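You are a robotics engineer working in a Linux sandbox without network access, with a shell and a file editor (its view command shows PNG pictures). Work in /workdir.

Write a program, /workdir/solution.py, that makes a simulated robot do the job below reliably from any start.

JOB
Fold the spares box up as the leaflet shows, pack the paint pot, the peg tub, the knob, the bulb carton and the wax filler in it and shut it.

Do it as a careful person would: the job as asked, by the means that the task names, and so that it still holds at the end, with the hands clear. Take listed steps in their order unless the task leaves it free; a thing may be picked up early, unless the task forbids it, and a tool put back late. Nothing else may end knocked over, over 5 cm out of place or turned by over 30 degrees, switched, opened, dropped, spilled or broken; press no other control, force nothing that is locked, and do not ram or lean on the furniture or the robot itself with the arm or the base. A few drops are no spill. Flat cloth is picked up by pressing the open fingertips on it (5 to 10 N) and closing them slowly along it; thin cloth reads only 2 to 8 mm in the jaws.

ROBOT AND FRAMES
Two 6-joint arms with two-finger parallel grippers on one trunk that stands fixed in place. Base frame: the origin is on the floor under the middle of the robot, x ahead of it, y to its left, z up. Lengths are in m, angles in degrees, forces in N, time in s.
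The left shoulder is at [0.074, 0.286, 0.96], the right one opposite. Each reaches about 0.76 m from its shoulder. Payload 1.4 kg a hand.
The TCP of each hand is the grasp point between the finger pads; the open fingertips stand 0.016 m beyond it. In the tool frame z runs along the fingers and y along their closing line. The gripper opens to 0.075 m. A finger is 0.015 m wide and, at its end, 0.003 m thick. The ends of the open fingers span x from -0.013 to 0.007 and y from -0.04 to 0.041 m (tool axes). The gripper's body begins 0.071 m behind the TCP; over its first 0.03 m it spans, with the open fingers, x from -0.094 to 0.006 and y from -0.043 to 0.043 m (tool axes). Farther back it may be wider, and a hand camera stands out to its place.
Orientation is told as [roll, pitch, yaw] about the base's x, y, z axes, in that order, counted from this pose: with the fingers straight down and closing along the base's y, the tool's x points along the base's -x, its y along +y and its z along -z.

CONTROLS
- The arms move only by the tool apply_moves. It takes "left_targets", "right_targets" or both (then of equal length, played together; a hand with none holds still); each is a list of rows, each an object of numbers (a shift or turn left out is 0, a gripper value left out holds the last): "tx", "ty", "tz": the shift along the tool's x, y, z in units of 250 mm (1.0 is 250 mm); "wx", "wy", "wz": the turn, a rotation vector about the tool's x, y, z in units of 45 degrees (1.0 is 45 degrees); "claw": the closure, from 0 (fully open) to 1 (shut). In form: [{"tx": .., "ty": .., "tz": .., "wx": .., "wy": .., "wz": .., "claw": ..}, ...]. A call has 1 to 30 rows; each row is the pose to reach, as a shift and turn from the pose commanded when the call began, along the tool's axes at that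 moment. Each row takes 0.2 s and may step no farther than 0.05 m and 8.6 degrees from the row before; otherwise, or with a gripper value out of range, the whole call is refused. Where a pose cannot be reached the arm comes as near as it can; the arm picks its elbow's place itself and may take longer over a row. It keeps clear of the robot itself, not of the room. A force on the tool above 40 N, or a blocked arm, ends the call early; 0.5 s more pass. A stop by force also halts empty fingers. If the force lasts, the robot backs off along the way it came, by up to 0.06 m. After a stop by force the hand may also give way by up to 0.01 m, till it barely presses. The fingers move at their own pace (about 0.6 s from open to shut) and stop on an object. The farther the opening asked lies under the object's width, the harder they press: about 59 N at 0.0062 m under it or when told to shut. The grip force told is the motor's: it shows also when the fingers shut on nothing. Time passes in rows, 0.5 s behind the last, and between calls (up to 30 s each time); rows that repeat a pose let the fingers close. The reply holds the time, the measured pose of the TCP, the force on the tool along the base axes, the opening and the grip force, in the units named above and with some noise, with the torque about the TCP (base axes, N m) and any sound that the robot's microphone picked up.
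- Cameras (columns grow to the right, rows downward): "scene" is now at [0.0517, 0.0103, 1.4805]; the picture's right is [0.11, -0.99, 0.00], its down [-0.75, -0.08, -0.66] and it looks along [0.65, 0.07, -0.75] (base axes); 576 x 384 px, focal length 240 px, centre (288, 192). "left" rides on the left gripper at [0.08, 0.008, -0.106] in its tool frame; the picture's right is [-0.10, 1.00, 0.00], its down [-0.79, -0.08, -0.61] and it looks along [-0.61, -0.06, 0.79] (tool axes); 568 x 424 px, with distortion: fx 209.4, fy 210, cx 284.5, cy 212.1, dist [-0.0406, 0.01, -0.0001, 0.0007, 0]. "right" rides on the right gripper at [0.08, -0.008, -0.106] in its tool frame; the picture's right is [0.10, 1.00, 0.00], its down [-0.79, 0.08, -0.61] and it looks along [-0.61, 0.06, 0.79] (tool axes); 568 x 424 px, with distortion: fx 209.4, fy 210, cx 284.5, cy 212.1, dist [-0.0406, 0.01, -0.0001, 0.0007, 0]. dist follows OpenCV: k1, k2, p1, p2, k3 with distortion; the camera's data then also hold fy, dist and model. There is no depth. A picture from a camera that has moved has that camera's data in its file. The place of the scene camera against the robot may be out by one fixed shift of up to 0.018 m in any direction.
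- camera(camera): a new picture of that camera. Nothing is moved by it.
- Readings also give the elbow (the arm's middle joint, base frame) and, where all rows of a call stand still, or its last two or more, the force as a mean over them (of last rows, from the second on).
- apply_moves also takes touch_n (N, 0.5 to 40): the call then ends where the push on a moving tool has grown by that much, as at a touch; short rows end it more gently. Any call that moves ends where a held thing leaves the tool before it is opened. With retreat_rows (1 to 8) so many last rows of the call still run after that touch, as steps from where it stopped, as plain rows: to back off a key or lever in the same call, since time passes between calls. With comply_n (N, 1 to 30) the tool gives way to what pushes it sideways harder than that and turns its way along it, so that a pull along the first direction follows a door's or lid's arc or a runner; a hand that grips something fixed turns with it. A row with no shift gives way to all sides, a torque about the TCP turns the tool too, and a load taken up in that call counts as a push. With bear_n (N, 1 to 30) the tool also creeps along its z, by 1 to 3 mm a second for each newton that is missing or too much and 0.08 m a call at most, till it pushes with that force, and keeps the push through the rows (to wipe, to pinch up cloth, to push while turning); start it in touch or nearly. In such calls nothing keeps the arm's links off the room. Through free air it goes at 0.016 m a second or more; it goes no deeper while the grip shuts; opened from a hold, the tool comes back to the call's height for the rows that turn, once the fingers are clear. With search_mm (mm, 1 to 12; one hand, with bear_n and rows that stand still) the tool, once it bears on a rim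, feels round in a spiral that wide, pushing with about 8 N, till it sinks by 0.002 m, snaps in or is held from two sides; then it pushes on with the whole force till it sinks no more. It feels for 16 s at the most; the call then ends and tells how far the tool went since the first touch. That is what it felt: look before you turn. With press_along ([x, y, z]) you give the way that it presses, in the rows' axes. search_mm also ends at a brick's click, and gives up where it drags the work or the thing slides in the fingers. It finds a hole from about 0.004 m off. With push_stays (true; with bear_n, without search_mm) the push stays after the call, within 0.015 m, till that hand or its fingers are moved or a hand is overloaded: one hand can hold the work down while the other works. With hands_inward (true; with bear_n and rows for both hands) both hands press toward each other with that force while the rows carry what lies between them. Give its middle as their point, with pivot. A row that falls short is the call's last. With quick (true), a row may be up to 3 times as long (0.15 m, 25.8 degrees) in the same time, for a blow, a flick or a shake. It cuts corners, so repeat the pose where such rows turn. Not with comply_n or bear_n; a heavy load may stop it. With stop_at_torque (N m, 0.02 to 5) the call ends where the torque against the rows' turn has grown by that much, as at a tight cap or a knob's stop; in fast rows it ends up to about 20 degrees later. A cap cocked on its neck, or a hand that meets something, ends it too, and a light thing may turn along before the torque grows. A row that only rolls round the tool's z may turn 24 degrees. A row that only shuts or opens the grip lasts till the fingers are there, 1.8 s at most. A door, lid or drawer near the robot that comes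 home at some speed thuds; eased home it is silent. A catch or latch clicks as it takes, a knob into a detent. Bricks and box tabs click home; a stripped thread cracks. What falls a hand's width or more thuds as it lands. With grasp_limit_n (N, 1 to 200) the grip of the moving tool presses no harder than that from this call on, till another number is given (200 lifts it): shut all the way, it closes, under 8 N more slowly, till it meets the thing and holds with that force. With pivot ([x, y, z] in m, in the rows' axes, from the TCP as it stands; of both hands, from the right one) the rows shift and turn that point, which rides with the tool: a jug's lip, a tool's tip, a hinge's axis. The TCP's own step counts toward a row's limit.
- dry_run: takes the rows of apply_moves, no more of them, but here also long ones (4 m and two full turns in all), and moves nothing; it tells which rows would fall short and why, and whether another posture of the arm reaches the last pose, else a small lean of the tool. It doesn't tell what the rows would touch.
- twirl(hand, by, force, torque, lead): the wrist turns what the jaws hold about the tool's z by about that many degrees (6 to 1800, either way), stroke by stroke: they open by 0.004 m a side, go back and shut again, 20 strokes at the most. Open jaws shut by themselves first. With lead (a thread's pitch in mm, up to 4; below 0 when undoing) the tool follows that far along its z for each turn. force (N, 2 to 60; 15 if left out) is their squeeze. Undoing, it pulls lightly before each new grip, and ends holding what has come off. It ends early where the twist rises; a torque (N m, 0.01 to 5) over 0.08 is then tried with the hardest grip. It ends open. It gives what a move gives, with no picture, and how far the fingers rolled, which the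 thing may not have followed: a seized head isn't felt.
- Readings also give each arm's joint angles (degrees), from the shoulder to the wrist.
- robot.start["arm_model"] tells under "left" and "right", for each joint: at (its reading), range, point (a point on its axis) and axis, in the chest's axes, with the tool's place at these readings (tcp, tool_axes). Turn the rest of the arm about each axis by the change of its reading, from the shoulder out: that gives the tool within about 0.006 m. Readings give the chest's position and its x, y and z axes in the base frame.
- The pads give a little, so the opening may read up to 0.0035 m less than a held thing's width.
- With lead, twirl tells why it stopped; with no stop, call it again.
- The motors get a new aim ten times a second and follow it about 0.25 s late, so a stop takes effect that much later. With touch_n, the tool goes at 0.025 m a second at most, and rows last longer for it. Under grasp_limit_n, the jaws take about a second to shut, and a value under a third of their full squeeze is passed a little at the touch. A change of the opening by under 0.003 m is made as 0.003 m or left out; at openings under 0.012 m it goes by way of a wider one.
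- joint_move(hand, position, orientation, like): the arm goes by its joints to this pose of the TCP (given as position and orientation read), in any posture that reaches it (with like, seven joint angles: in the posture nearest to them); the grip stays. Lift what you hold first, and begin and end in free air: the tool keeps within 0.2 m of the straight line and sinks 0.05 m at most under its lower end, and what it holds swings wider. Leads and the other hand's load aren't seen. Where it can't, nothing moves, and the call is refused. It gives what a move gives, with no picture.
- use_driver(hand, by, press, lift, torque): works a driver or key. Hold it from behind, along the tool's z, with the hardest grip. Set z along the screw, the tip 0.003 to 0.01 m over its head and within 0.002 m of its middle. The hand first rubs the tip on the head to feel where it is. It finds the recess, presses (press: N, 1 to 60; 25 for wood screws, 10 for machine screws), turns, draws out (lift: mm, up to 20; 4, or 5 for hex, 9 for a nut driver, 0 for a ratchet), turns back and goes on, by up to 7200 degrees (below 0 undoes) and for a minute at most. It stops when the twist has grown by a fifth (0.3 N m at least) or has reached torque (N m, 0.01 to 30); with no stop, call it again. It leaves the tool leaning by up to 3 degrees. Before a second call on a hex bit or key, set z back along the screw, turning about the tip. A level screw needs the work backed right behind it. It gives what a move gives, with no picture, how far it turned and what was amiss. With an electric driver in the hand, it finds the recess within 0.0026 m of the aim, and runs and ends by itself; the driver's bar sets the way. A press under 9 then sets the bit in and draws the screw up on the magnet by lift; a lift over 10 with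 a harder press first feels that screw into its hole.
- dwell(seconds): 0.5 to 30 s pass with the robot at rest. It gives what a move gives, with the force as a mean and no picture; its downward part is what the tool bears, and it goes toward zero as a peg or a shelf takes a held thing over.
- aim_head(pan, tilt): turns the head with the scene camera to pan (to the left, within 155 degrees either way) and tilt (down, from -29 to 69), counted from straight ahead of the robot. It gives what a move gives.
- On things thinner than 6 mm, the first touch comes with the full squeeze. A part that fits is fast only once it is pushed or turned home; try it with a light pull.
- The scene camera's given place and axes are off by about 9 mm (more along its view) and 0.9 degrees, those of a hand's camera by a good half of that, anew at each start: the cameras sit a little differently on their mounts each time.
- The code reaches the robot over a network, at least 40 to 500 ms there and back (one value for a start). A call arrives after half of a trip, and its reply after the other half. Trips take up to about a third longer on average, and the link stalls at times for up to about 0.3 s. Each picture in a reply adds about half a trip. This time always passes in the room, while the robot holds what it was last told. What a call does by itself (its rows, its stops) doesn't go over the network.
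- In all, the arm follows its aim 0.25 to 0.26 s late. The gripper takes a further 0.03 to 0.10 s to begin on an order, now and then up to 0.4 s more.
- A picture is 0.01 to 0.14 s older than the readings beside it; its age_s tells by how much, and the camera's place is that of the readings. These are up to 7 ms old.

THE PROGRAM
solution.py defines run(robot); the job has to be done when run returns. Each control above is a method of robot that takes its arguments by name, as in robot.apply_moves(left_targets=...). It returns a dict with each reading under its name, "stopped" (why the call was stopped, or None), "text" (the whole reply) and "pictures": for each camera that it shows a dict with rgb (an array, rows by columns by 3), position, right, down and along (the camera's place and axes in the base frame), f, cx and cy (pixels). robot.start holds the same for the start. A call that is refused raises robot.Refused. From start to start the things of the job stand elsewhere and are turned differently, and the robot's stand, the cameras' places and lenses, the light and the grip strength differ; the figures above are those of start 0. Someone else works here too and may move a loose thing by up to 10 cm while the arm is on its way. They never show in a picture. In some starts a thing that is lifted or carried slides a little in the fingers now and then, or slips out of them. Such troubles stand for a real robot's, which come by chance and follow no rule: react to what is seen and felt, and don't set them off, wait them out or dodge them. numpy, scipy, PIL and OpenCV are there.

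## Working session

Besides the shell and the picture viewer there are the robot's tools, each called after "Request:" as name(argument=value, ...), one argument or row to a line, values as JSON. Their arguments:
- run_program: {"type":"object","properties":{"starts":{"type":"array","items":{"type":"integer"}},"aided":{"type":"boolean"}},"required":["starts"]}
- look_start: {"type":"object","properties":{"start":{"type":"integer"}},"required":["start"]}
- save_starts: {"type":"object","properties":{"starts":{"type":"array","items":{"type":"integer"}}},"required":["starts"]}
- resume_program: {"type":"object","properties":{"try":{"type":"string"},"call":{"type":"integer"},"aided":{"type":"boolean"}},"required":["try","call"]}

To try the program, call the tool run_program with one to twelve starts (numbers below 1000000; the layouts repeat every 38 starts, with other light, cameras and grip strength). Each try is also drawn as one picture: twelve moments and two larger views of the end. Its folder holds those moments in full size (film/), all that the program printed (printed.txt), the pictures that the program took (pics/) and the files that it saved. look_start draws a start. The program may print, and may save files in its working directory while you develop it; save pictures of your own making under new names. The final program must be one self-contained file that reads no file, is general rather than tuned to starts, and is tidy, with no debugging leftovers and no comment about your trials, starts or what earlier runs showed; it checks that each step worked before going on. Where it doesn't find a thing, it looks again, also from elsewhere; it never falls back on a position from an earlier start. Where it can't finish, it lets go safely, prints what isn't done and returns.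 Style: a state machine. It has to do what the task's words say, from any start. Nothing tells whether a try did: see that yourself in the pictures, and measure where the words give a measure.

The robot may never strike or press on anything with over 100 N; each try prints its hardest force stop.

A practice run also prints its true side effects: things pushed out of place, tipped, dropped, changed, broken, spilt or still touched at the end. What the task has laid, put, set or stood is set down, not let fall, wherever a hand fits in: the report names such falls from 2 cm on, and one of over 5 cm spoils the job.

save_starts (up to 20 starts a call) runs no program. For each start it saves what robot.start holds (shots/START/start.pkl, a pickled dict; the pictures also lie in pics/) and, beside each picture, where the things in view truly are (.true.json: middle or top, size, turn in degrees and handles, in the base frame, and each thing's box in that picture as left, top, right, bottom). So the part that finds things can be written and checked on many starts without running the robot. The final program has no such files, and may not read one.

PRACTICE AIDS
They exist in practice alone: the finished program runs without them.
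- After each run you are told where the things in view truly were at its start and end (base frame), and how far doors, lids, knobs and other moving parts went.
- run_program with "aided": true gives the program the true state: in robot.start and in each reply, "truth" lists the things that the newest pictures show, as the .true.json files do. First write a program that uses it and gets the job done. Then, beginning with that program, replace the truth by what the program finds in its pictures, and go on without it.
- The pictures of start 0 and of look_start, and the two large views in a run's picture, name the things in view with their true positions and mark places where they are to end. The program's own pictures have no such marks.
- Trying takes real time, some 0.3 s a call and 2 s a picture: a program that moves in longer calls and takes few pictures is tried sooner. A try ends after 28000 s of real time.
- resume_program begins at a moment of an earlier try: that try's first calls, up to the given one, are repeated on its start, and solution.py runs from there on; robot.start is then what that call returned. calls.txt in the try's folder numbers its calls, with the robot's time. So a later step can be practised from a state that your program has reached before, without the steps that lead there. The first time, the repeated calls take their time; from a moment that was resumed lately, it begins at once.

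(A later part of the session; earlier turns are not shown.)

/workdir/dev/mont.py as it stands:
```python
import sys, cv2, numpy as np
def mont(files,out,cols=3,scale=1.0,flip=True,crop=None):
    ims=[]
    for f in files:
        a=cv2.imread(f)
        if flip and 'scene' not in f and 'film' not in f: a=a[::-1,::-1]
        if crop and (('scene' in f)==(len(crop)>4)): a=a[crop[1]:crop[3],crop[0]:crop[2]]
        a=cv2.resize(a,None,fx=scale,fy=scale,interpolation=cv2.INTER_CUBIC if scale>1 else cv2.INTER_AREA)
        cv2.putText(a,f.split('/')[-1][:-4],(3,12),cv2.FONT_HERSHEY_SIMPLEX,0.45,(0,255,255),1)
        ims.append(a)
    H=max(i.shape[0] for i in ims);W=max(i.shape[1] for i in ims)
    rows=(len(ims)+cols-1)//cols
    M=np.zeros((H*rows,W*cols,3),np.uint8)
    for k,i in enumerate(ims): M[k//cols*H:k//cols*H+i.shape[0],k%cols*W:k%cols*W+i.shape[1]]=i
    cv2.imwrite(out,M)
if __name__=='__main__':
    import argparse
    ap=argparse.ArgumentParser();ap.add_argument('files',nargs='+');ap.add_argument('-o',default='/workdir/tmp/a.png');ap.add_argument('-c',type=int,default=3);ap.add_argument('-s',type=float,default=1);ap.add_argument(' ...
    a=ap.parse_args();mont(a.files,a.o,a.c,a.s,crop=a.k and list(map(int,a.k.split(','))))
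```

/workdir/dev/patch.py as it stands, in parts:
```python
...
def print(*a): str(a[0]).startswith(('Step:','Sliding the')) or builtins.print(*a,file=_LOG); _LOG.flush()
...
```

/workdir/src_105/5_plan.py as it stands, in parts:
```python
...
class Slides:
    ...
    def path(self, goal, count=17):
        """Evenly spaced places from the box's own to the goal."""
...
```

```bash
cd /workdir; sed -n 880,1155p runs/106_start195/calls.txt | awk '{printf "%s:%s:%s ", $1,$2,substr($4,1,5)} END {print ""}'; ls runs/106_start195/pics | grep png | sort -n | tail -95 | head -60 | tr '\n' ' '
```

```text
880:1976.0:apply 881:1977.0:apply 882:1977.9:apply 883:1978.9:apply 884:1980.0:apply 885:1981.0:apply 886:1982.0:apply 887:1982.9:apply 888:1983.7:apply 889:1984.6:apply 890:1988.2:dwell 891:1991.5:apply 892:1992.9:apply 893:1993.8:apply 894:1994.8:apply 895:1996.0:apply 896:2002.8:apply 897:2003.8:apply 898:2009.9:apply 899:2010.0:camer 900:2010.3:camer 901:2012.6:apply 902:2014.0:apply 903:2015.3:apply 904:2016.3:apply 905:2017.4:apply 906:2018.4:apply 907:2019.5:apply 908:2020.5:apply 909:2021.6:apply 910:2022.6:apply 911:2023.7:apply 912:2024.7:apply 913:2025.8:apply 914:2026.8:apply 915:2027.9:apply 916:2028.8:apply 917:2029.6:apply 918:2032.7:apply 919:2032.8:camer 920:2033.0:camer 921:2034.0:apply 922:2034.8:apply 923:2037.5:apply 924:2041.4:apply 925:2046.7:apply 926:2050.7:apply 927:2054.2:apply 928:2054.3:camer 929:2058.4:apply 930:2058.6:camer 931:2062.1:apply 932:2062.2:camer 933:2072.8:apply 934:2072.9:camer 935:2073.1:camer 936:2074.5:apply 937:2075.5:apply 938:2079.6:apply 939:2080.6:apply 940:2081.9:apply 941:2086.8:apply 942:2090.8:apply 943:2094.3:apply 944:2094.4:camer 945:2098.5:apply 946:2098.7:camer 947:2102.2:apply 948:2102.3:camer 949:2107.2:apply 950:2113.5:apply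 951:2113.6:camer 952:2113.8:camer 953:2116.0:apply 954:2117.7:apply 955:2118.9:apply 956:2120.0:apply 957:2121.0:apply 958:2122.1:apply 959:2123.1:apply 960:2124.1:apply 961:2125.2:apply 962:2126.2:apply 963:2127.5:apply 964:2128.5:apply 965:2129.4:apply 966:2132.4:apply 967:2132.5:camer 968:2132.7:camer 969:2134.9:apply 970:2139.6:apply 971:2140.8:apply 972:2141.8:apply 973:2142.7:apply 974:2143.7:apply 975:2144.6:apply 976:2145.4:apply 977:2146.3:apply 978:2147.3:apply 979:2148.1:apply 980:2149.2:apply 981:2150.0:apply 982:2150.9:apply 983:2151.7:apply 984:2152.8:apply 985:2153.6:apply 986:2154.4:apply 987:2155.3:apply 988:2157.3:apply 989:2159.4:apply 990:2167.0:dwell 991:2168.9:apply 992:2170.8:apply 993:2173.9:apply 994:2177.6:apply 995:2180.4:apply 996:2180.5:camer 997:2184.7:apply 998:2184.8:camer 999:2188.3:apply 1000:2188.4:camer 1001:2196.7:apply 1002:2203.0:apply 1003:2203.1:camer 1004:2203.3:camer 1005:2205.5:apply 1006:2207.4:apply 1007:2208.7:apply 1008:2209.7:apply 1009:2210.7:apply 1010:2211.8:apply 1011:2212.8:apply 1012:2213.9:apply 1013:2214.9:apply 1014:2215.8:apply 1015:2218.8:apply 1016:2219.0:camer 1017:2219.2:camer 1018:2221.4:apply 1019:2226.0:apply 1020:2227.2:apply 1021:2228.3:apply 1022:2229.1:apply 1023:2230.2:apply 1024:2231.0:apply 1025:2231.9:apply 1026:2232.7:apply 1027:2233.8:apply 1028:2234.6:apply 1029:2235.4:apply 1030:2236.5:apply 1031:2237.3:apply 1032:2238.2:apply 1033:2239.0:apply 1034:2239.9:apply 1035:2240.7:apply 1036:2241.6:apply 1037:2242.4:apply 1038:2244.7:apply 1039:2246.7:apply 1040:2254.3:dwell 1041:2256.2:apply 1042:2258.1:apply 1043:2261.1:apply 1044:2264.8:apply 1045:2267.8:apply 1046:2268.0:camer 1047:2272.1:apply 1048:2272.2:camer 1049:2275.8:apply 1050:2275.9:camer 1051:2282.8:apply 1052:2289.1:apply 1053:2289.3:camer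 1054:2289.5:camer 1055:2291.5:apply 1056:2293.3:apply 1057:2294.6:apply 1058:2295.6:apply 1059:2296.7:apply 1060:2297.7:apply 1061:2299.0:apply 1062:2299.8:apply 1063:2300.9:apply 1064:2302.0:apply 1065:2305.1:apply 1066:2305.2:camer 1067:2305.4:camer 1068:2307.6:apply 1069:2312.2:apply 1070:2313.5:apply 1071:2314.5:apply 1072:2315.4:apply 1073:2316.4:apply 1074:2317.2:apply 1075:2318.1:apply 1076:2318.9:apply 1077:2320.0:apply 1078:2320.8:apply 1079:2321.7:apply 1080:2322.5:apply 1081:2323.5:apply 1082:2324.4:apply 1083:2325.2:apply 1084:2326.1:apply 1085:2326.9:apply 1086:2327.8:apply 1087:2328.6:apply 1088:2329.4:apply 1089:2331.7:apply 1090:2333.7:apply 1091:2341.3:dwell 1092:2343.3:apply 1093:2345.2:apply 1094:2348.0:apply 1095:2351.7:apply 1096:2354.5:apply 1097:2354.7:camer 1098:2358.8:apply 1099:2358.9:camer 1100:2362.5:apply 1101:2362.6:camer 1102:2369.3:apply 1103:2375.8:apply 1104:2375.9:camer 1105:2376.1:camer 1106:2378.1:apply 1107:2380.1:apply 1108:2381.4:apply 1109:2382.5:apply 1110:2383.5:apply 1111:2384.6:apply 1112:2385.6:apply 1113:2386.4:apply 1114:2387.4:apply 1115:2388.3:apply 1116:2389.3:apply 1117:2392.4:apply 1118:2392.5:camer 1119:2392.7:camer 1120:2394.9:apply 1121:2399.6:apply 1122:2400.8:apply 1123:2401.9:apply 1124:2402.7:apply 1125:2403.7:apply 1126:2404.7:apply 1127:2405.5:apply 1128:2406.3:apply 1129:2407.4:apply 1130:2408.2:apply 1131:2409.3:apply 1132:2410.1:apply 1133:2411.0:apply 1134:2411.8:apply 1135:2412.8:apply 1136:2413.7:apply 1137:2414.5:apply 1138:2415.3:apply 1139:2417.4:apply 1140:2419.7:apply 1141:2427.3:dwell 1142:2429.1:apply 1143:2432.0:apply 1144:2435.4:apply 1145:2438.3:apply 1146:2438.4:camer 1147:2442.5:apply 1148:2442.7:camer 1149:2446.2:apply 1150:2446.3:camer 1151:2453.3:apply 1152:2453.4:camer 1153:2453.6:camer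 1154:2456.0:apply 1155:2457.4:apply 
885_scene.png 887_left.png 888_scene.png 897_left.png 899_right.png 901_scene.png 905_left.png 906_scene.png 909_right.png 910_scene.png 936_left.png 937_scene.png 956_left.png 957_scene.png 965_left.png 967_right.png 969_scene.png 971_left.png 972_scene.png 981_left.png 983_right.png 985_scene.png 988_left.png 989_scene.png 1004_left.png 1005_scene.png 1033_left.png 1035_right.png 1037_scene.png 1040_left.png 1041_scene.png 1053_left.png 1054_scene.png 1083_left.png 1085_right.png 1087_scene.png 1090_left.png 1091_scene.png 1103_left.png 1104_scene.png 1134_left.png 1136_right.png 1138_scene.png 1141_left.png 1142_scene.png 1155_left.png 1156_scene.png 1183_left.png 1185_right.png 1187_scene.png 1189_left.png 1190_scene.png 1202_right.png 1204_left.png 1206_scene.png 1208_left.png 1209_scene.png 1221_right.png 1223_left.png 1225_scene.png 
```

```bash
cd /workdir; cat > dev/pm.py <<'E'
#!/usr/bin/env python3
"""pm.py DIR from_call to_call : list picture files of camera calls (final-build runs)"""
import sys,glob,os,json
d=sys.argv[1];a,b=int(sys.argv[2]),int(sys.argv[3])
calls=[l.split() for l in open(d+'/calls.txt') if 'camera' in l]
pics=sorted(glob.glob(d+'/pics/*.png'),key=lambda f:int(os.path.basename(f).split('_')[0]))
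pics=pics[len(pics)-len(calls):]
for c,p in zip(calls,pics):
    if a<=int(c[0])<=b: print(p if len(sys.argv)>4 else (c[0],c[1],os.path.basename(p)))
E
chmod +x dev/pm.py; ls runs/106_start195/pics/*.png | wc -l; grep -c camera runs/106_start195/calls.txt; dev/pm.py runs/106_start195 860 1175 | tr '\n' ' '
```

```text
317
314
('860', '1936.4', '897_left.png') ('862', '1940.6', '899_right.png') ('864', '1944.3', '901_scene.png') ('868', '1964.7', '905_left.png') ('869', '1964.9', '906_scene.png') ('872', '1967.7', '909_right.png') ('873', '1967.8', '910_scene.png') ('899', '2010.0', '936_left.png') ('900', '2010.3', '937_scene.png') ('919', '2032.8', '956_left.png') ('920', '2033.0', '957_scene.png') ('928', '2054.3', '965_left.png') ('930', '2058.6', '967_right.png') ('932', '2062.2', '969_scene.png') ('934', '2072.9', '971_left.png') ('935', '2073.1', '972_scene.png') ('944', '2094.4', '981_left.png') ('946', '2098.7', '983_right.png') ('948', '2102.3', '985_scene.png') ('951', '2113.6', '988_left.png') ('952', '2113.8', '989_scene.png') ('967', '2132.5', '1004_left.png') ('968', '2132.7', '1005_scene.png') ('996', '2180.5', '1033_left.png') ('998', '2184.8', '1035_right.png') ('1000', '2188.4', '1037_scene.png') ('1003', '2203.1', '1040_left.png') ('1004', '2203.3', '1041_scene.png') ('1016', '2219.0', '1053_left.png') ('1017', '2219.2', '1054_scene.png') ('1046', '2268.0', '1083_left.png') ('1048', '2272.2', '1085_right.png') ('1050', '2275.9', '1087_scene.png') ('1053', '2289.3', '1090_left.png') ('1054', '2289.5', '1091_scene.png') ('1066', '2305.2', '1103_left.png') ('1067', '2305.4', '1104_scene.png') ('1097', '2354.7', '1134_left.png') ('1099', '2358.9', '1136_right.png') ('1101', '2362.6', '1138_scene.png') ('1104', '2375.9', '1141_left.png') ('1105', '2376.1',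 '1142_scene.png') ('1118', '2392.5', '1155_left.png') ('1119', '2392.7', '1156_scene.png') ('1146', '2438.4', '1183_left.png') ('1148', '2442.7', '1185_right.png') ('1150', '2446.3', '1187_scene.png') ('1152', '2453.4', '1189_left.png') ('1153', '2453.6', '1190_scene.png') ('1165', '2487.1', '1202_right.png') ('1167', '2490.8', '1204_left.png') ('1169', '2495.1', '1206_scene.png') ('1171', '2502.8', '1208_left.png') ('1172', '2503.0', '1209_scene.png') 
```

```bash
cd /workdir; P=runs/106_start195/pics; python3 dev/mont.py $P/{956_left,965_left,967_right,1004_left,1033_left,1035_right,1134_left,1155_left,1183_left,1185_right,1202_right,1204_left}.png -c 3 -s 0.85
```

```text
(no output)
```

View /workdir/tmp/a.png

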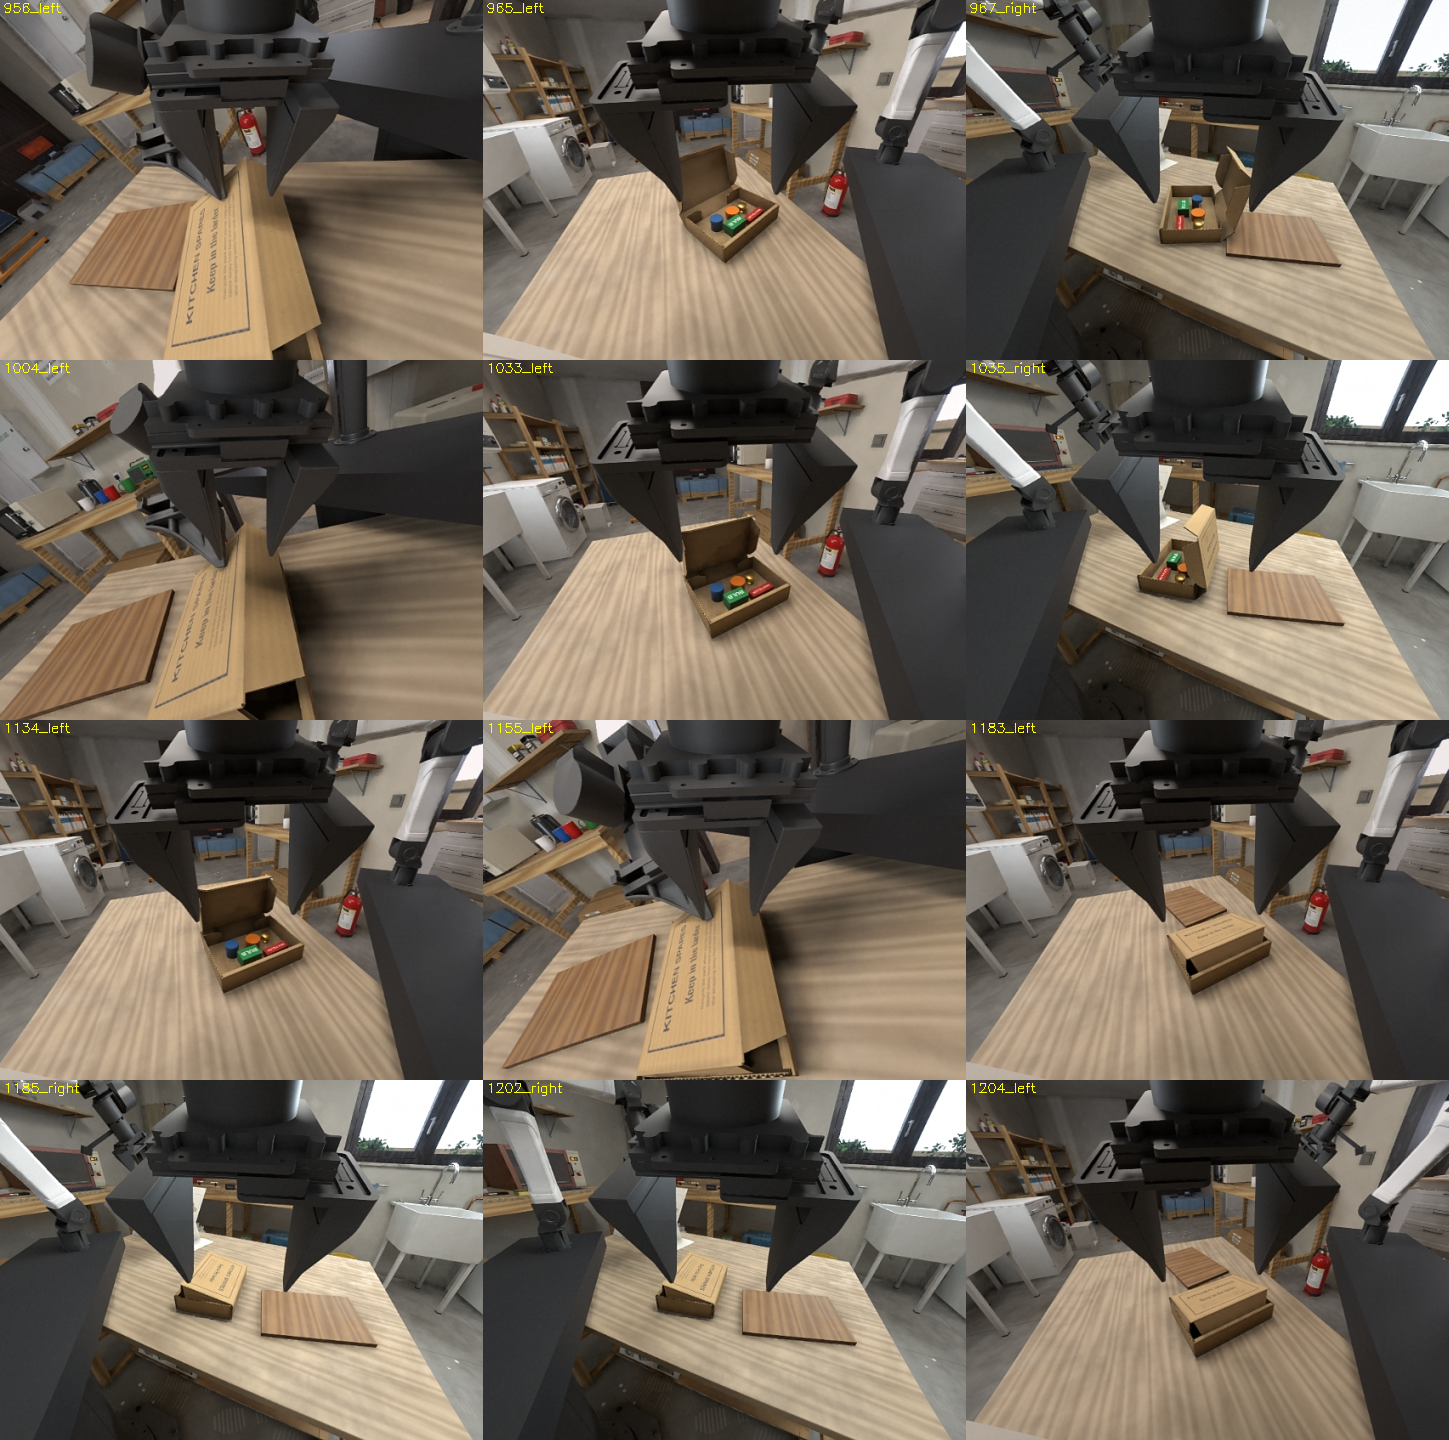

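```bash
cd /workdir; P=runs/106_start195/pics; python3 - <<'E'
import cv2,numpy as np
P='runs/106_start195/pics/'
L=[('1183_left',(215,205,375,335)),('1185_right',(180,180,340,310)),('1134_left',(215,175,375,325)),('1035_right',(175,160,335,300)),('1155_left',(170,230,400,424)),('1189_left',(130,150,480,424))]
ims=[]
for n,(a,b,c,d) in L:
    im=cv2.imread(P+n+'.png')[::-1,::-1][b:d,a:c]
    im=cv2.resize(im,(520,int(520*(d-b)/(c-a))),interpolation=cv2.INTER_CUBIC)
    im=(255*(im/255.)**0.7).astype('uint8')
    M=np.zeros((490,520,3),'uint8');M[:im.shape[0]]=im[:490];ims.append(M)
cv2.imwrite('tmp/a.png',np.vstack([np.hstack(ims[:3]),np.hstack(ims[3:])]))
E
```

```text
(no output)
```

View /workdir/tmp/a.png

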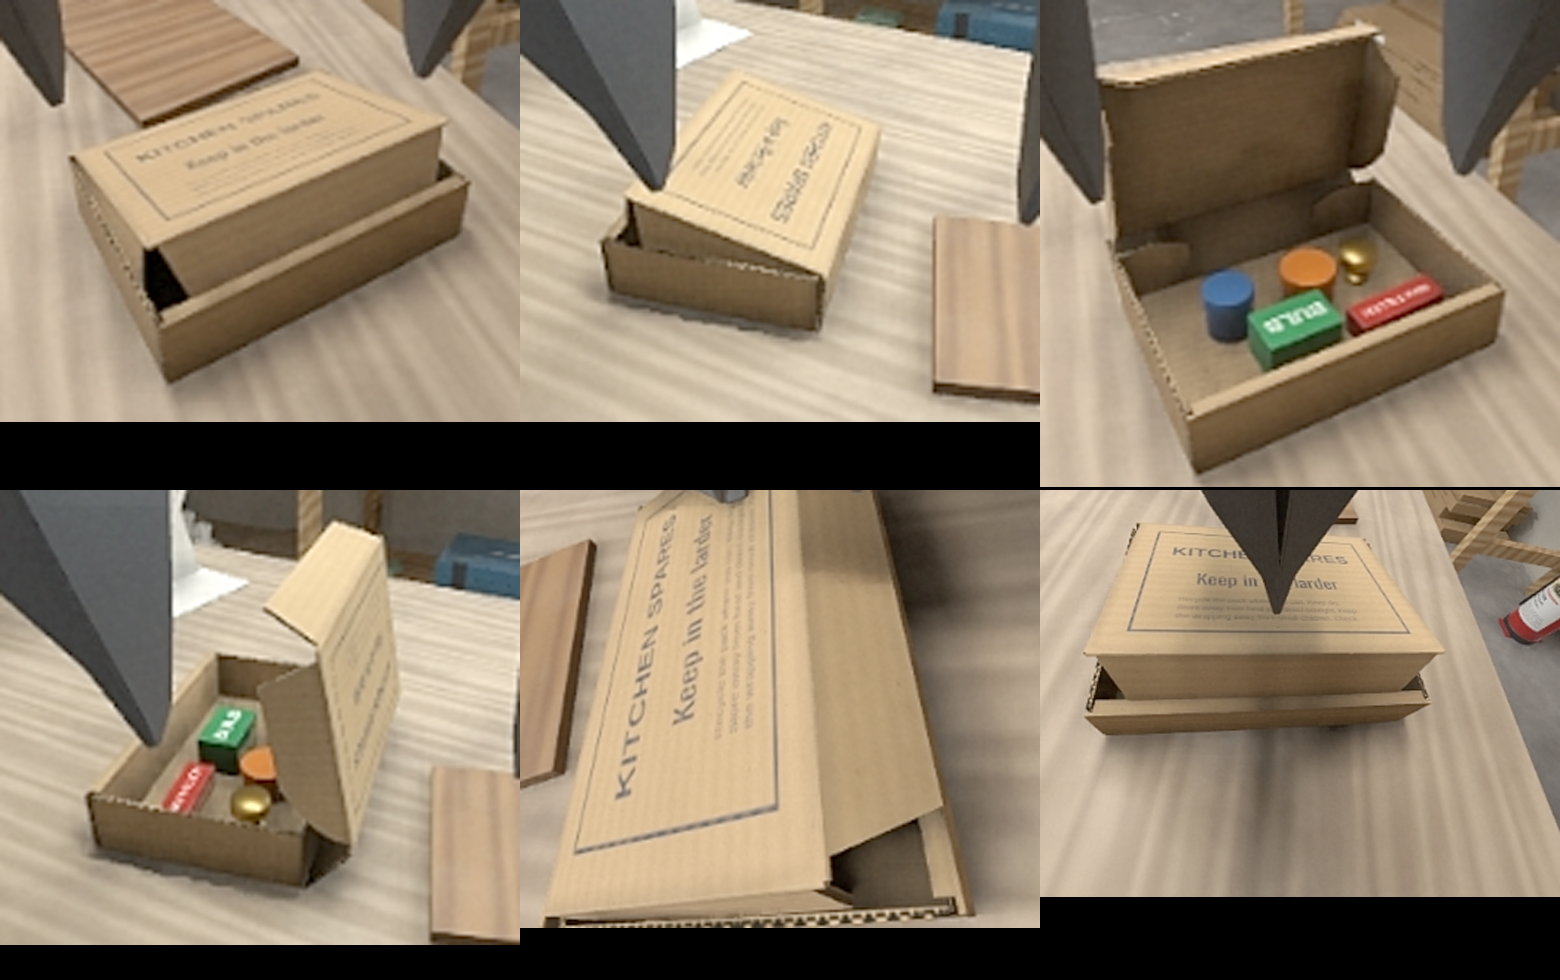

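```bash
cd /workdir; cat > dev/ends.py <<'E'
#!/usr/bin/env python3
"""ends.py RUN : per start, the last hand pictures and the last view with the lid open"""
import sys,glob,os,cv2,numpy as np
run=sys.argv[1]; starts=sys.argv[2:] or [d.split('start')[1] for d in sorted(glob.glob(f'runs/{run}_start*'))]
tiles=[]
for s in starts:
    d=f'runs/{run}_start{s}'
    pics=sorted(glob.glob(d+'/pics/*.png'),key=lambda f:int(os.path.basename(f).split('_')[0]))
    hand=[p for p in pics if 'scene' not in p]
    def crop(p):
        im=cv2.imread(p)[::-1,::-1][150:370,175:395]
        im=(255*(cv2.resize(im,(260,260),interpolation=cv2.INTER_CUBIC)/255.)**0.8).astype('uint8')
        cv2.putText(im,s+' '+os.path.basename(p)[:-4],(3,12),0,0.45,(0,255,255),1);return im
    def spares(p):
        h=cv2.cvtColor(cv2.imread(p)[::-1,::-1][170:350,190:380],cv2.COLOR_BGR2HSV)
        return ((h[...,0]>55)&(h[...,0]<85)&(h[...,1]>130)&(h[...,2]>50)).sum()>60
    op=next((p for p in hand[::-1] if spares(p)),hand[-1])
    tiles.append(np.hstack([crop(op),crop(hand[-2]),crop(hand[-1])]))
if len(tiles)%2: tiles.append(tiles[0]*0)
cv2.imwrite('tmp/a.png',np.vstack([np.hstack(tiles[i:i+2]) for i in range(0,len(tiles),2)]))
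E
python3 dev/ends.py 106
```

```text
(no output)
```

View /workdir/tmp/a.png

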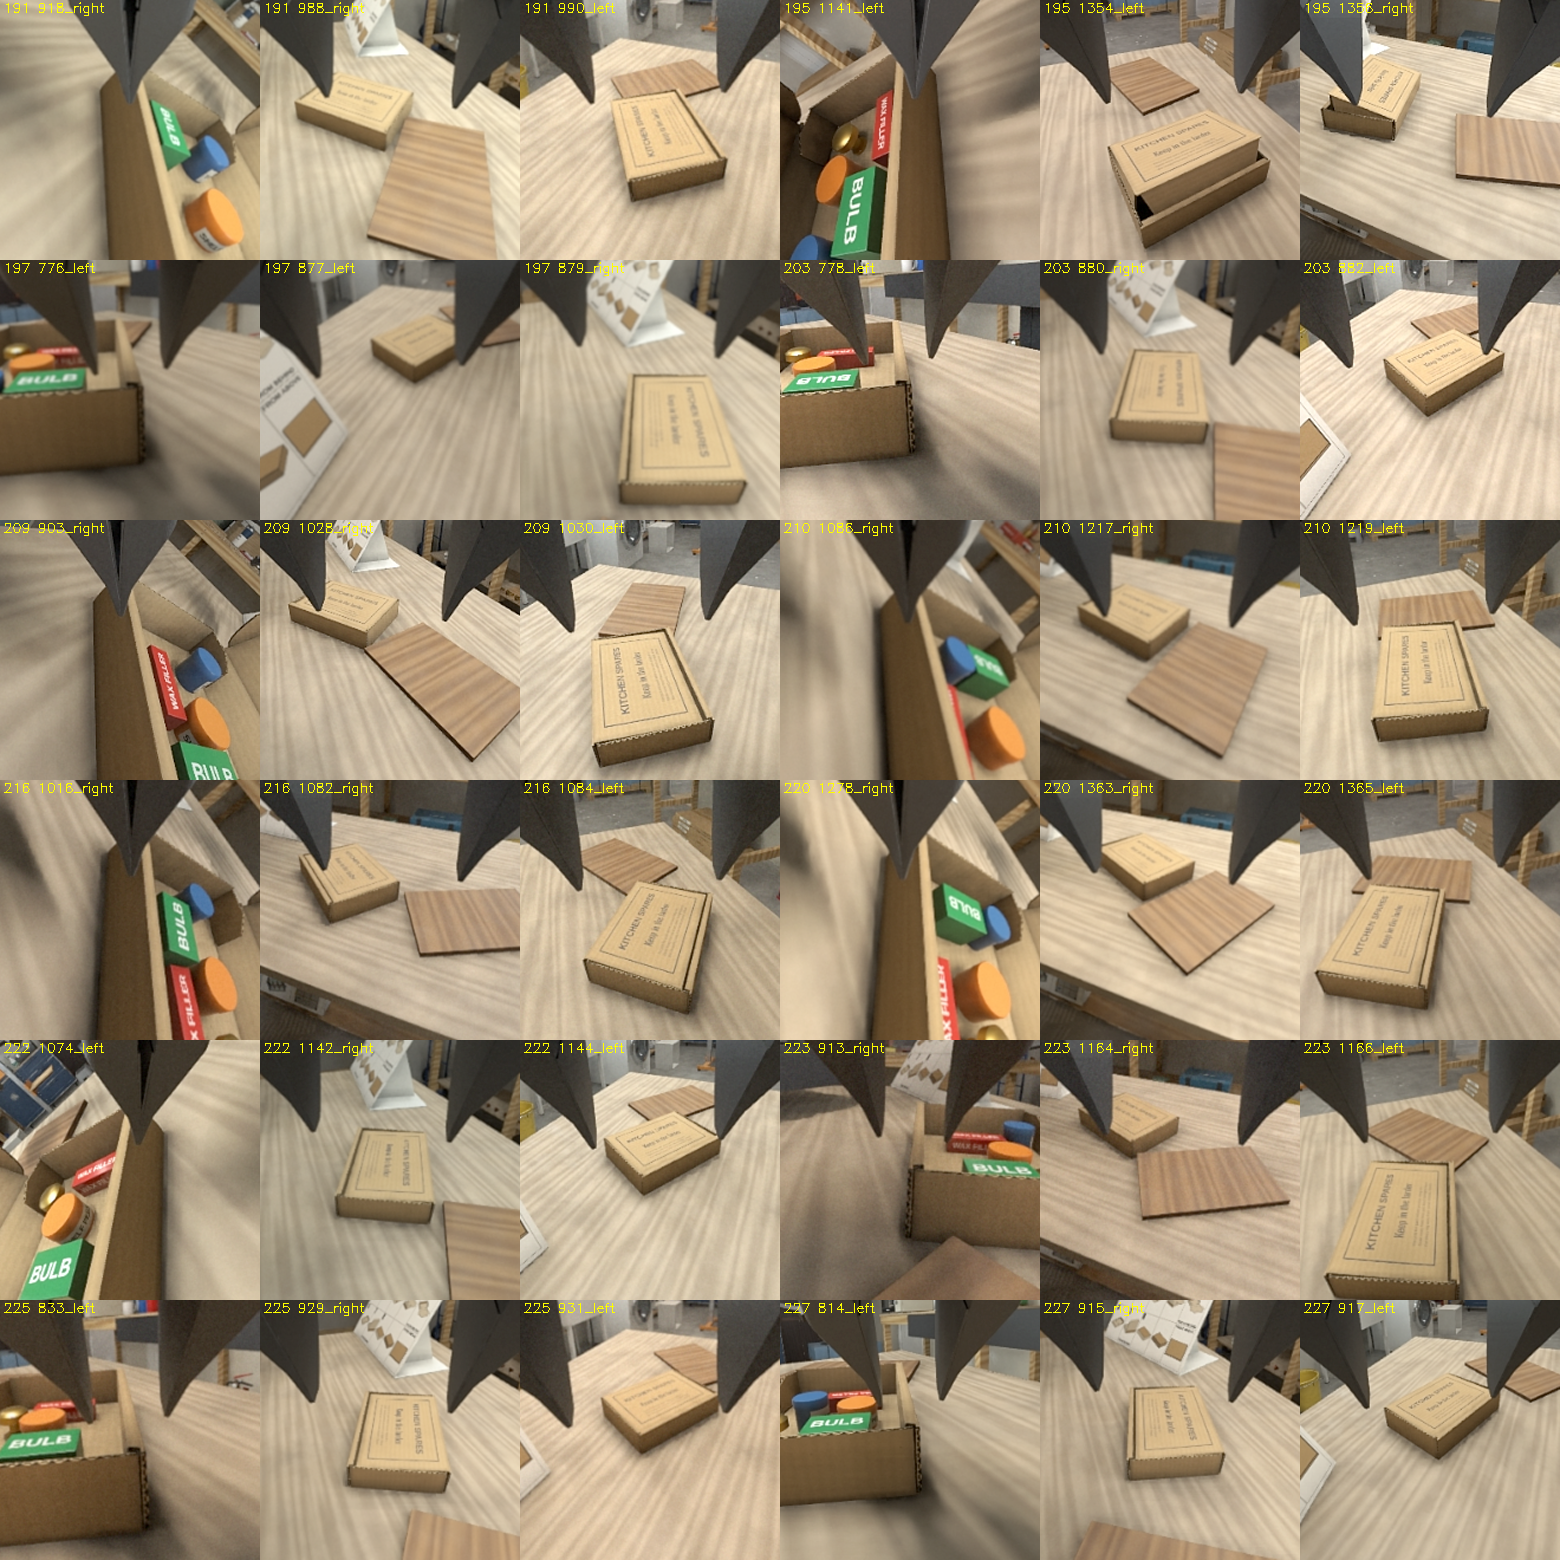

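```bash
cd /workdir; cat src/7_performer.py
```

```text
# ---------------------------------------------------------------------------------------------
# Carrying the steps out
# ---------------------------------------------------------------------------------------------

class Performer:
    """Carries steps out with the rig, and keeps track of the box."""

    def __init__(self, rig, planner, box):
        self.rig, self.planner, self.box = rig, planner, box

    def angle(self, name):
        return self.box.angles[name]

    def expect(self, angles):
        self.box = self.box.changed(angles)

    def move(self, side, poses, gap=None, step=0.02):
        self.rig.move(side, self.box.pose @ np.array(poses), gap, step)

    def travel(self, side, pose, gap=None, load=NO_LOAD):
        """Take a hand through free air to a pose in the work frame."""
        rig, goal = self.rig, self.rig.arms[side].nearest_joints(pose)
        route = self.planner.route(side, rig.joints(side), goal, rig.joints(-side), self.box, load)
        rig.swing(side, route, gap)

    def reach(self, side, pose, gap):
        self.travel(side, self.box.pose @ pose, gap)

    def leave(self, side):
        if norm(vector_from(inv(self.rig.pose(side)) @ parked_pose(side))) > 0.06:
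            self.travel(side, parked_pose(side), FULL_GAP)

    def higher_first(self):
        return sorted(SIDE_NAME, key=lambda side: -self.rig.pose(side)[2, 3])

    def withdraw(self):
        """Ease off, let go, draw back and park. A hand that is stopped tries again later."""
        rig = self.rig
        for side in SIDE_NAME:
            with contextlib.suppress(Setback):
                rig.move(side, [rig.pose(side)])
        for side in SIDE_NAME:
            if rig.grips(side):
                with contextlib.suppress(Setback):
                    rig.jaws(side, rig.gap(side) + 0.022)
        for back, aside in ((0.04, 0), (0, 0), (0, 0.04)):
            for side in self.higher_first():
                clear = shift(y=aside * side) @ backed(rig.pose(side), back)
                if rig.pose(side)[2, 3] < (0.15 if back else 0.06):
                    with contextlib.suppress(Setback):
                        rig.move(side, [clear, raised(clear, 0.06)], step=0.012)
        for side in self.higher_first() * 2:
            with contextlib.suppress(Setback):
                self.leave(side)

    def tip(self, side):
        return (inv(self.box.pose) @ self.rig.pose(side))[:3, 3]

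    def arrived(self, side, pose, within):
        if norm(self.tip(side) - pose[:3, 3]) > within:
            raise Setback(f'the {SIDE_NAME[side]} hand has slipped off the card')

    def table_offset(self, side, pose):
        """Press lightly on the table, and tell how much higher than in this pose the hand stays."""
        self.press(side, raised(pose, -0.003), 2)
        return np.clip(self.tip(side)[2] - pose[2, 3], -0.002, 0.008)

    def wait(self, seconds):
        self.rig.wait(seconds)

    def jaws(self, side, gap, force=200):
        return self.rig.jaws(side, gap, force)

    def heard(self, sound):
        """Whether there was such a sound since the hands last came clear."""
        return sound in self.rig.sounds

    def grip(self, side, reads):
        gap = self.rig.jaws(side, 0.0)
        if not reads[0] < gap < reads[1]:
            raise Setback(f'the jaws read {gap * 1000:.0f} mm where they should hold the card')

    def aims(self, side, poses, forces):
        """Where to aim a hand for it to push with these forces at these poses of the box frame."""
        forces = np.array(forces) @ self.box.pose[:3, :3].T
        return list(map(self.rig.arms[side].pushing, self.box.pose @ np.array(poses), forces))

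    def push(self, side, poses, forces, step=0.01):
        self.rig.move(side, self.aims(side, poses, forces), step=step)

    def press(self, side, pose, force):
        self.push(side, [pose], [-force * Z], 0.005)

    def follower(self, side):
        """The box gives with the hand that holds or backs it. Returns a function to note this."""
        rest, held = self.box.pose, self.rig.pose(side)

        def follow():
            now = self.rig.pose(side)
            turned = np.degrees(vector_from(now @ inv(held))[5]) * self.rig.grips(side)
            self.box = self.box.changed(
                pose=shift(*(now - held)[:2, 3]) @ turn(Z, turned, held[:3, 3]) @ rest)
        return follow

    def lever(self, side, path, stride, most):
        """Follow a path against a crease, with no more than so many newtons. The arms are soft:
        the hand is led on from where it has got to."""
        path = np.array(path)
        points = path[:, :3, 3]
        lengths = np.r_[0, np.cumsum(norm(np.diff(points, axis=0), axis=1))]
        tangents = unit(np.gradient(points, axis=0))
        follow, force, last = self.follower(-side), 0.0, -stride
        while True:
            follow()
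            at = norm(points - self.tip(side), axis=1).argmin()
            if lengths[-1] - lengths[at] < (stride if force > most else stride / 4):
                return
            if force > most:
                raise Setback('the card does not give way')
            gain, last = (lengths[at] - last) / stride, max(last, lengths[at])
            force = max(0.0, force + np.interp(gain, (0.2, 0.9, 2), (1, 0, -1.5)))
            ahead = min(np.searchsorted(lengths, lengths[at] + stride), len(path) - 1)
            self.push(side, [path[ahead]], [force * tangents[(at + ahead) // 2]], 0.015)

    def steer(self, side, path, most):
        """Bring the fingertips to each pose in turn, against springy card, by aiming beyond it:
        by so much at the most, or more towards the lid."""
        follow, lead = self.follower(-side), np.zeros(3)
        for pose in path:
            for _ in range(4):
                self.move(side, [shift(*lead) @ pose], step=0.008)
                follow()
                miss = pose[:3, 3] - self.tip(side)
                lead = np.clip(lead + 0.8 * miss, -most, [0.03, most, most])
                if norm(miss) < 0.002:
                    break

    def skim(self, side, path):
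        """Move just over the table, where a rubbing fingertip would dig in and jam. The height is
        put right after each short step. Returns how much higher than the path the hand is aimed."""
        rise = 0.0
        for pose in path:
            self.move(side, [raised(pose, rise)])
            rise = np.clip(rise + 0.8 * (pose[2, 3] - self.tip(side)[2]), -0.004, 0.01)
        return rise

    def sink(self, side, pose):
        """Lower the hand against friction, no harder than it takes to get to the pose."""
        for force in range(0, 12, 2):
            self.press(side, pose, force)
            if self.tip(side)[2] < pose[2, 3] + 0.001:
                break
        self.move(side, [pose])

    def pinch(self, side, gap):
        """Squeeze and ease off, over and over, till the jaws come this close. Tells if they did."""
        for _ in range(12):
            if self.jaws(side, 0.0) < gap and self.rig.grip_force(side) > 42:
                return True
            self.jaws(side, self.rig.gap(side) + 0.004)
        return False

    def look(self, side):
        """Find the box again as this hand sees it, just before the hand goes for it."""
        pictures = [self.rig.picture(side), self.rig.picture()]
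        sighting = Sighting(self.box, pictures, (OWN_CAMERA, OTHER_CAMERA), 0.35)
        moved = distance_between(place_of(sighting.box.pose), place_of(self.box.pose))
        if moved > 0.03 or sighting.share < (0.4 if moved < 0.008 else 0.55):
            raise Setback('the box is not where it was')
        self.box = sighting.box

    def inspect(self, doubtful=None):
        """Find the box and how far its creases are folded, and park the hands. Returns pictures."""
        order = self.higher_first()
        for views in (watching_pose, facing_pose):
            pictures = []
            for side in order:
                self.travel(side, views(side), FULL_GAP)
            for side in order:
                pictures.append(self.rig.picture(side))
                self.leave(side)
            pictures.insert(0, self.rig.picture())
            sighting = find_box(self.box, pictures, doubtful)
            if sighting.share > 0.62:
                self.box, self.rig.sounds = sighting.box, ''
                self.planner.room.update(pictures[0], self.box)
                for picture, pose in zip(pictures, sighting.poses):
                    picture.pose = pose
                return pictures
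        raise Setback('the box is not to be seen')

    def slide(self, path):
        """Slide the box along a path of places, as far as the hands can without a new hold."""
        holds, reads, path = self.planner.slide_holds(self.box, path)
        for side, hold in holds.items():
            if reads:
                take(self, side, hold, 0.04, reads)
            else:
                self.reach(side, off_edge(side, hold, 0.05), FULL_GAP)
                self.look(side)
        path += (place_of(self.box.pose) - path[0]) * np.linspace(1, 0, len(path))[:, None]
        shifts = inv(self.box.pose) @ placed(*path.T)
        if reads:
            self.move(side, shifts @ hold, step=0.015)
            self.box = self.box.changed(pose=placed(*path[-1]))
            let_go(self, side, hold)
        else:
            self.slide_blank(holds, shifts)

    def slide_blank(self, holds, shifts):
        """Carry the flat blank over the table between the pads of both hands, each aimed ahead by
        what it lags. A fingertip that digs in is aimed higher, and one that floats lower."""
        for side, hold in holds.items():
            meet_edge(self, side, hold, [0.5])
        levels = {side: self.tip(side)[2] for side in holds}
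        leads = {side: np.zeros(3) for side in holds}
        for pose in self.box.pose @ np.array([*shifts, shifts[-1]]):
            self.box = self.box.changed(pose=pose)
            self.rig.move_together({
                side: self.aims(side, [shift(*leads[side]) @ hold], [[0, -4 * side, -1.5]])
                for side, hold in holds.items()}, step=0.012)
            misses = {side: hold[:3, 3] - self.tip(side) for side, hold in holds.items()}
            if misses[LEFT][1] - misses[RIGHT][1] > 0.015:  # a finger has ridden up on the card
                break
            sideways = (misses[LEFT][1] + misses[RIGHT][1]) / 2
            for side, lead in leads.items():
                digs, floats = self.rig.upward_force(side) - 5, self.tip(side)[2] - levels[side]
                rise = min(0.001 * digs, 0.006) if digs > 0 else -np.clip(floats - 0.001, 0, 0.003)
                lead[:] = np.clip(lead + [0.5 * misses[side][0], 0.5 * sideways, rise], -0.03, 0.03)
        self.rig.move_together({
            side: self.box.pose @ [off_edge(side, hold, height) for height in (0.004, 0.06)]
            for side, hold in holds.items()}, step=0.01)
```

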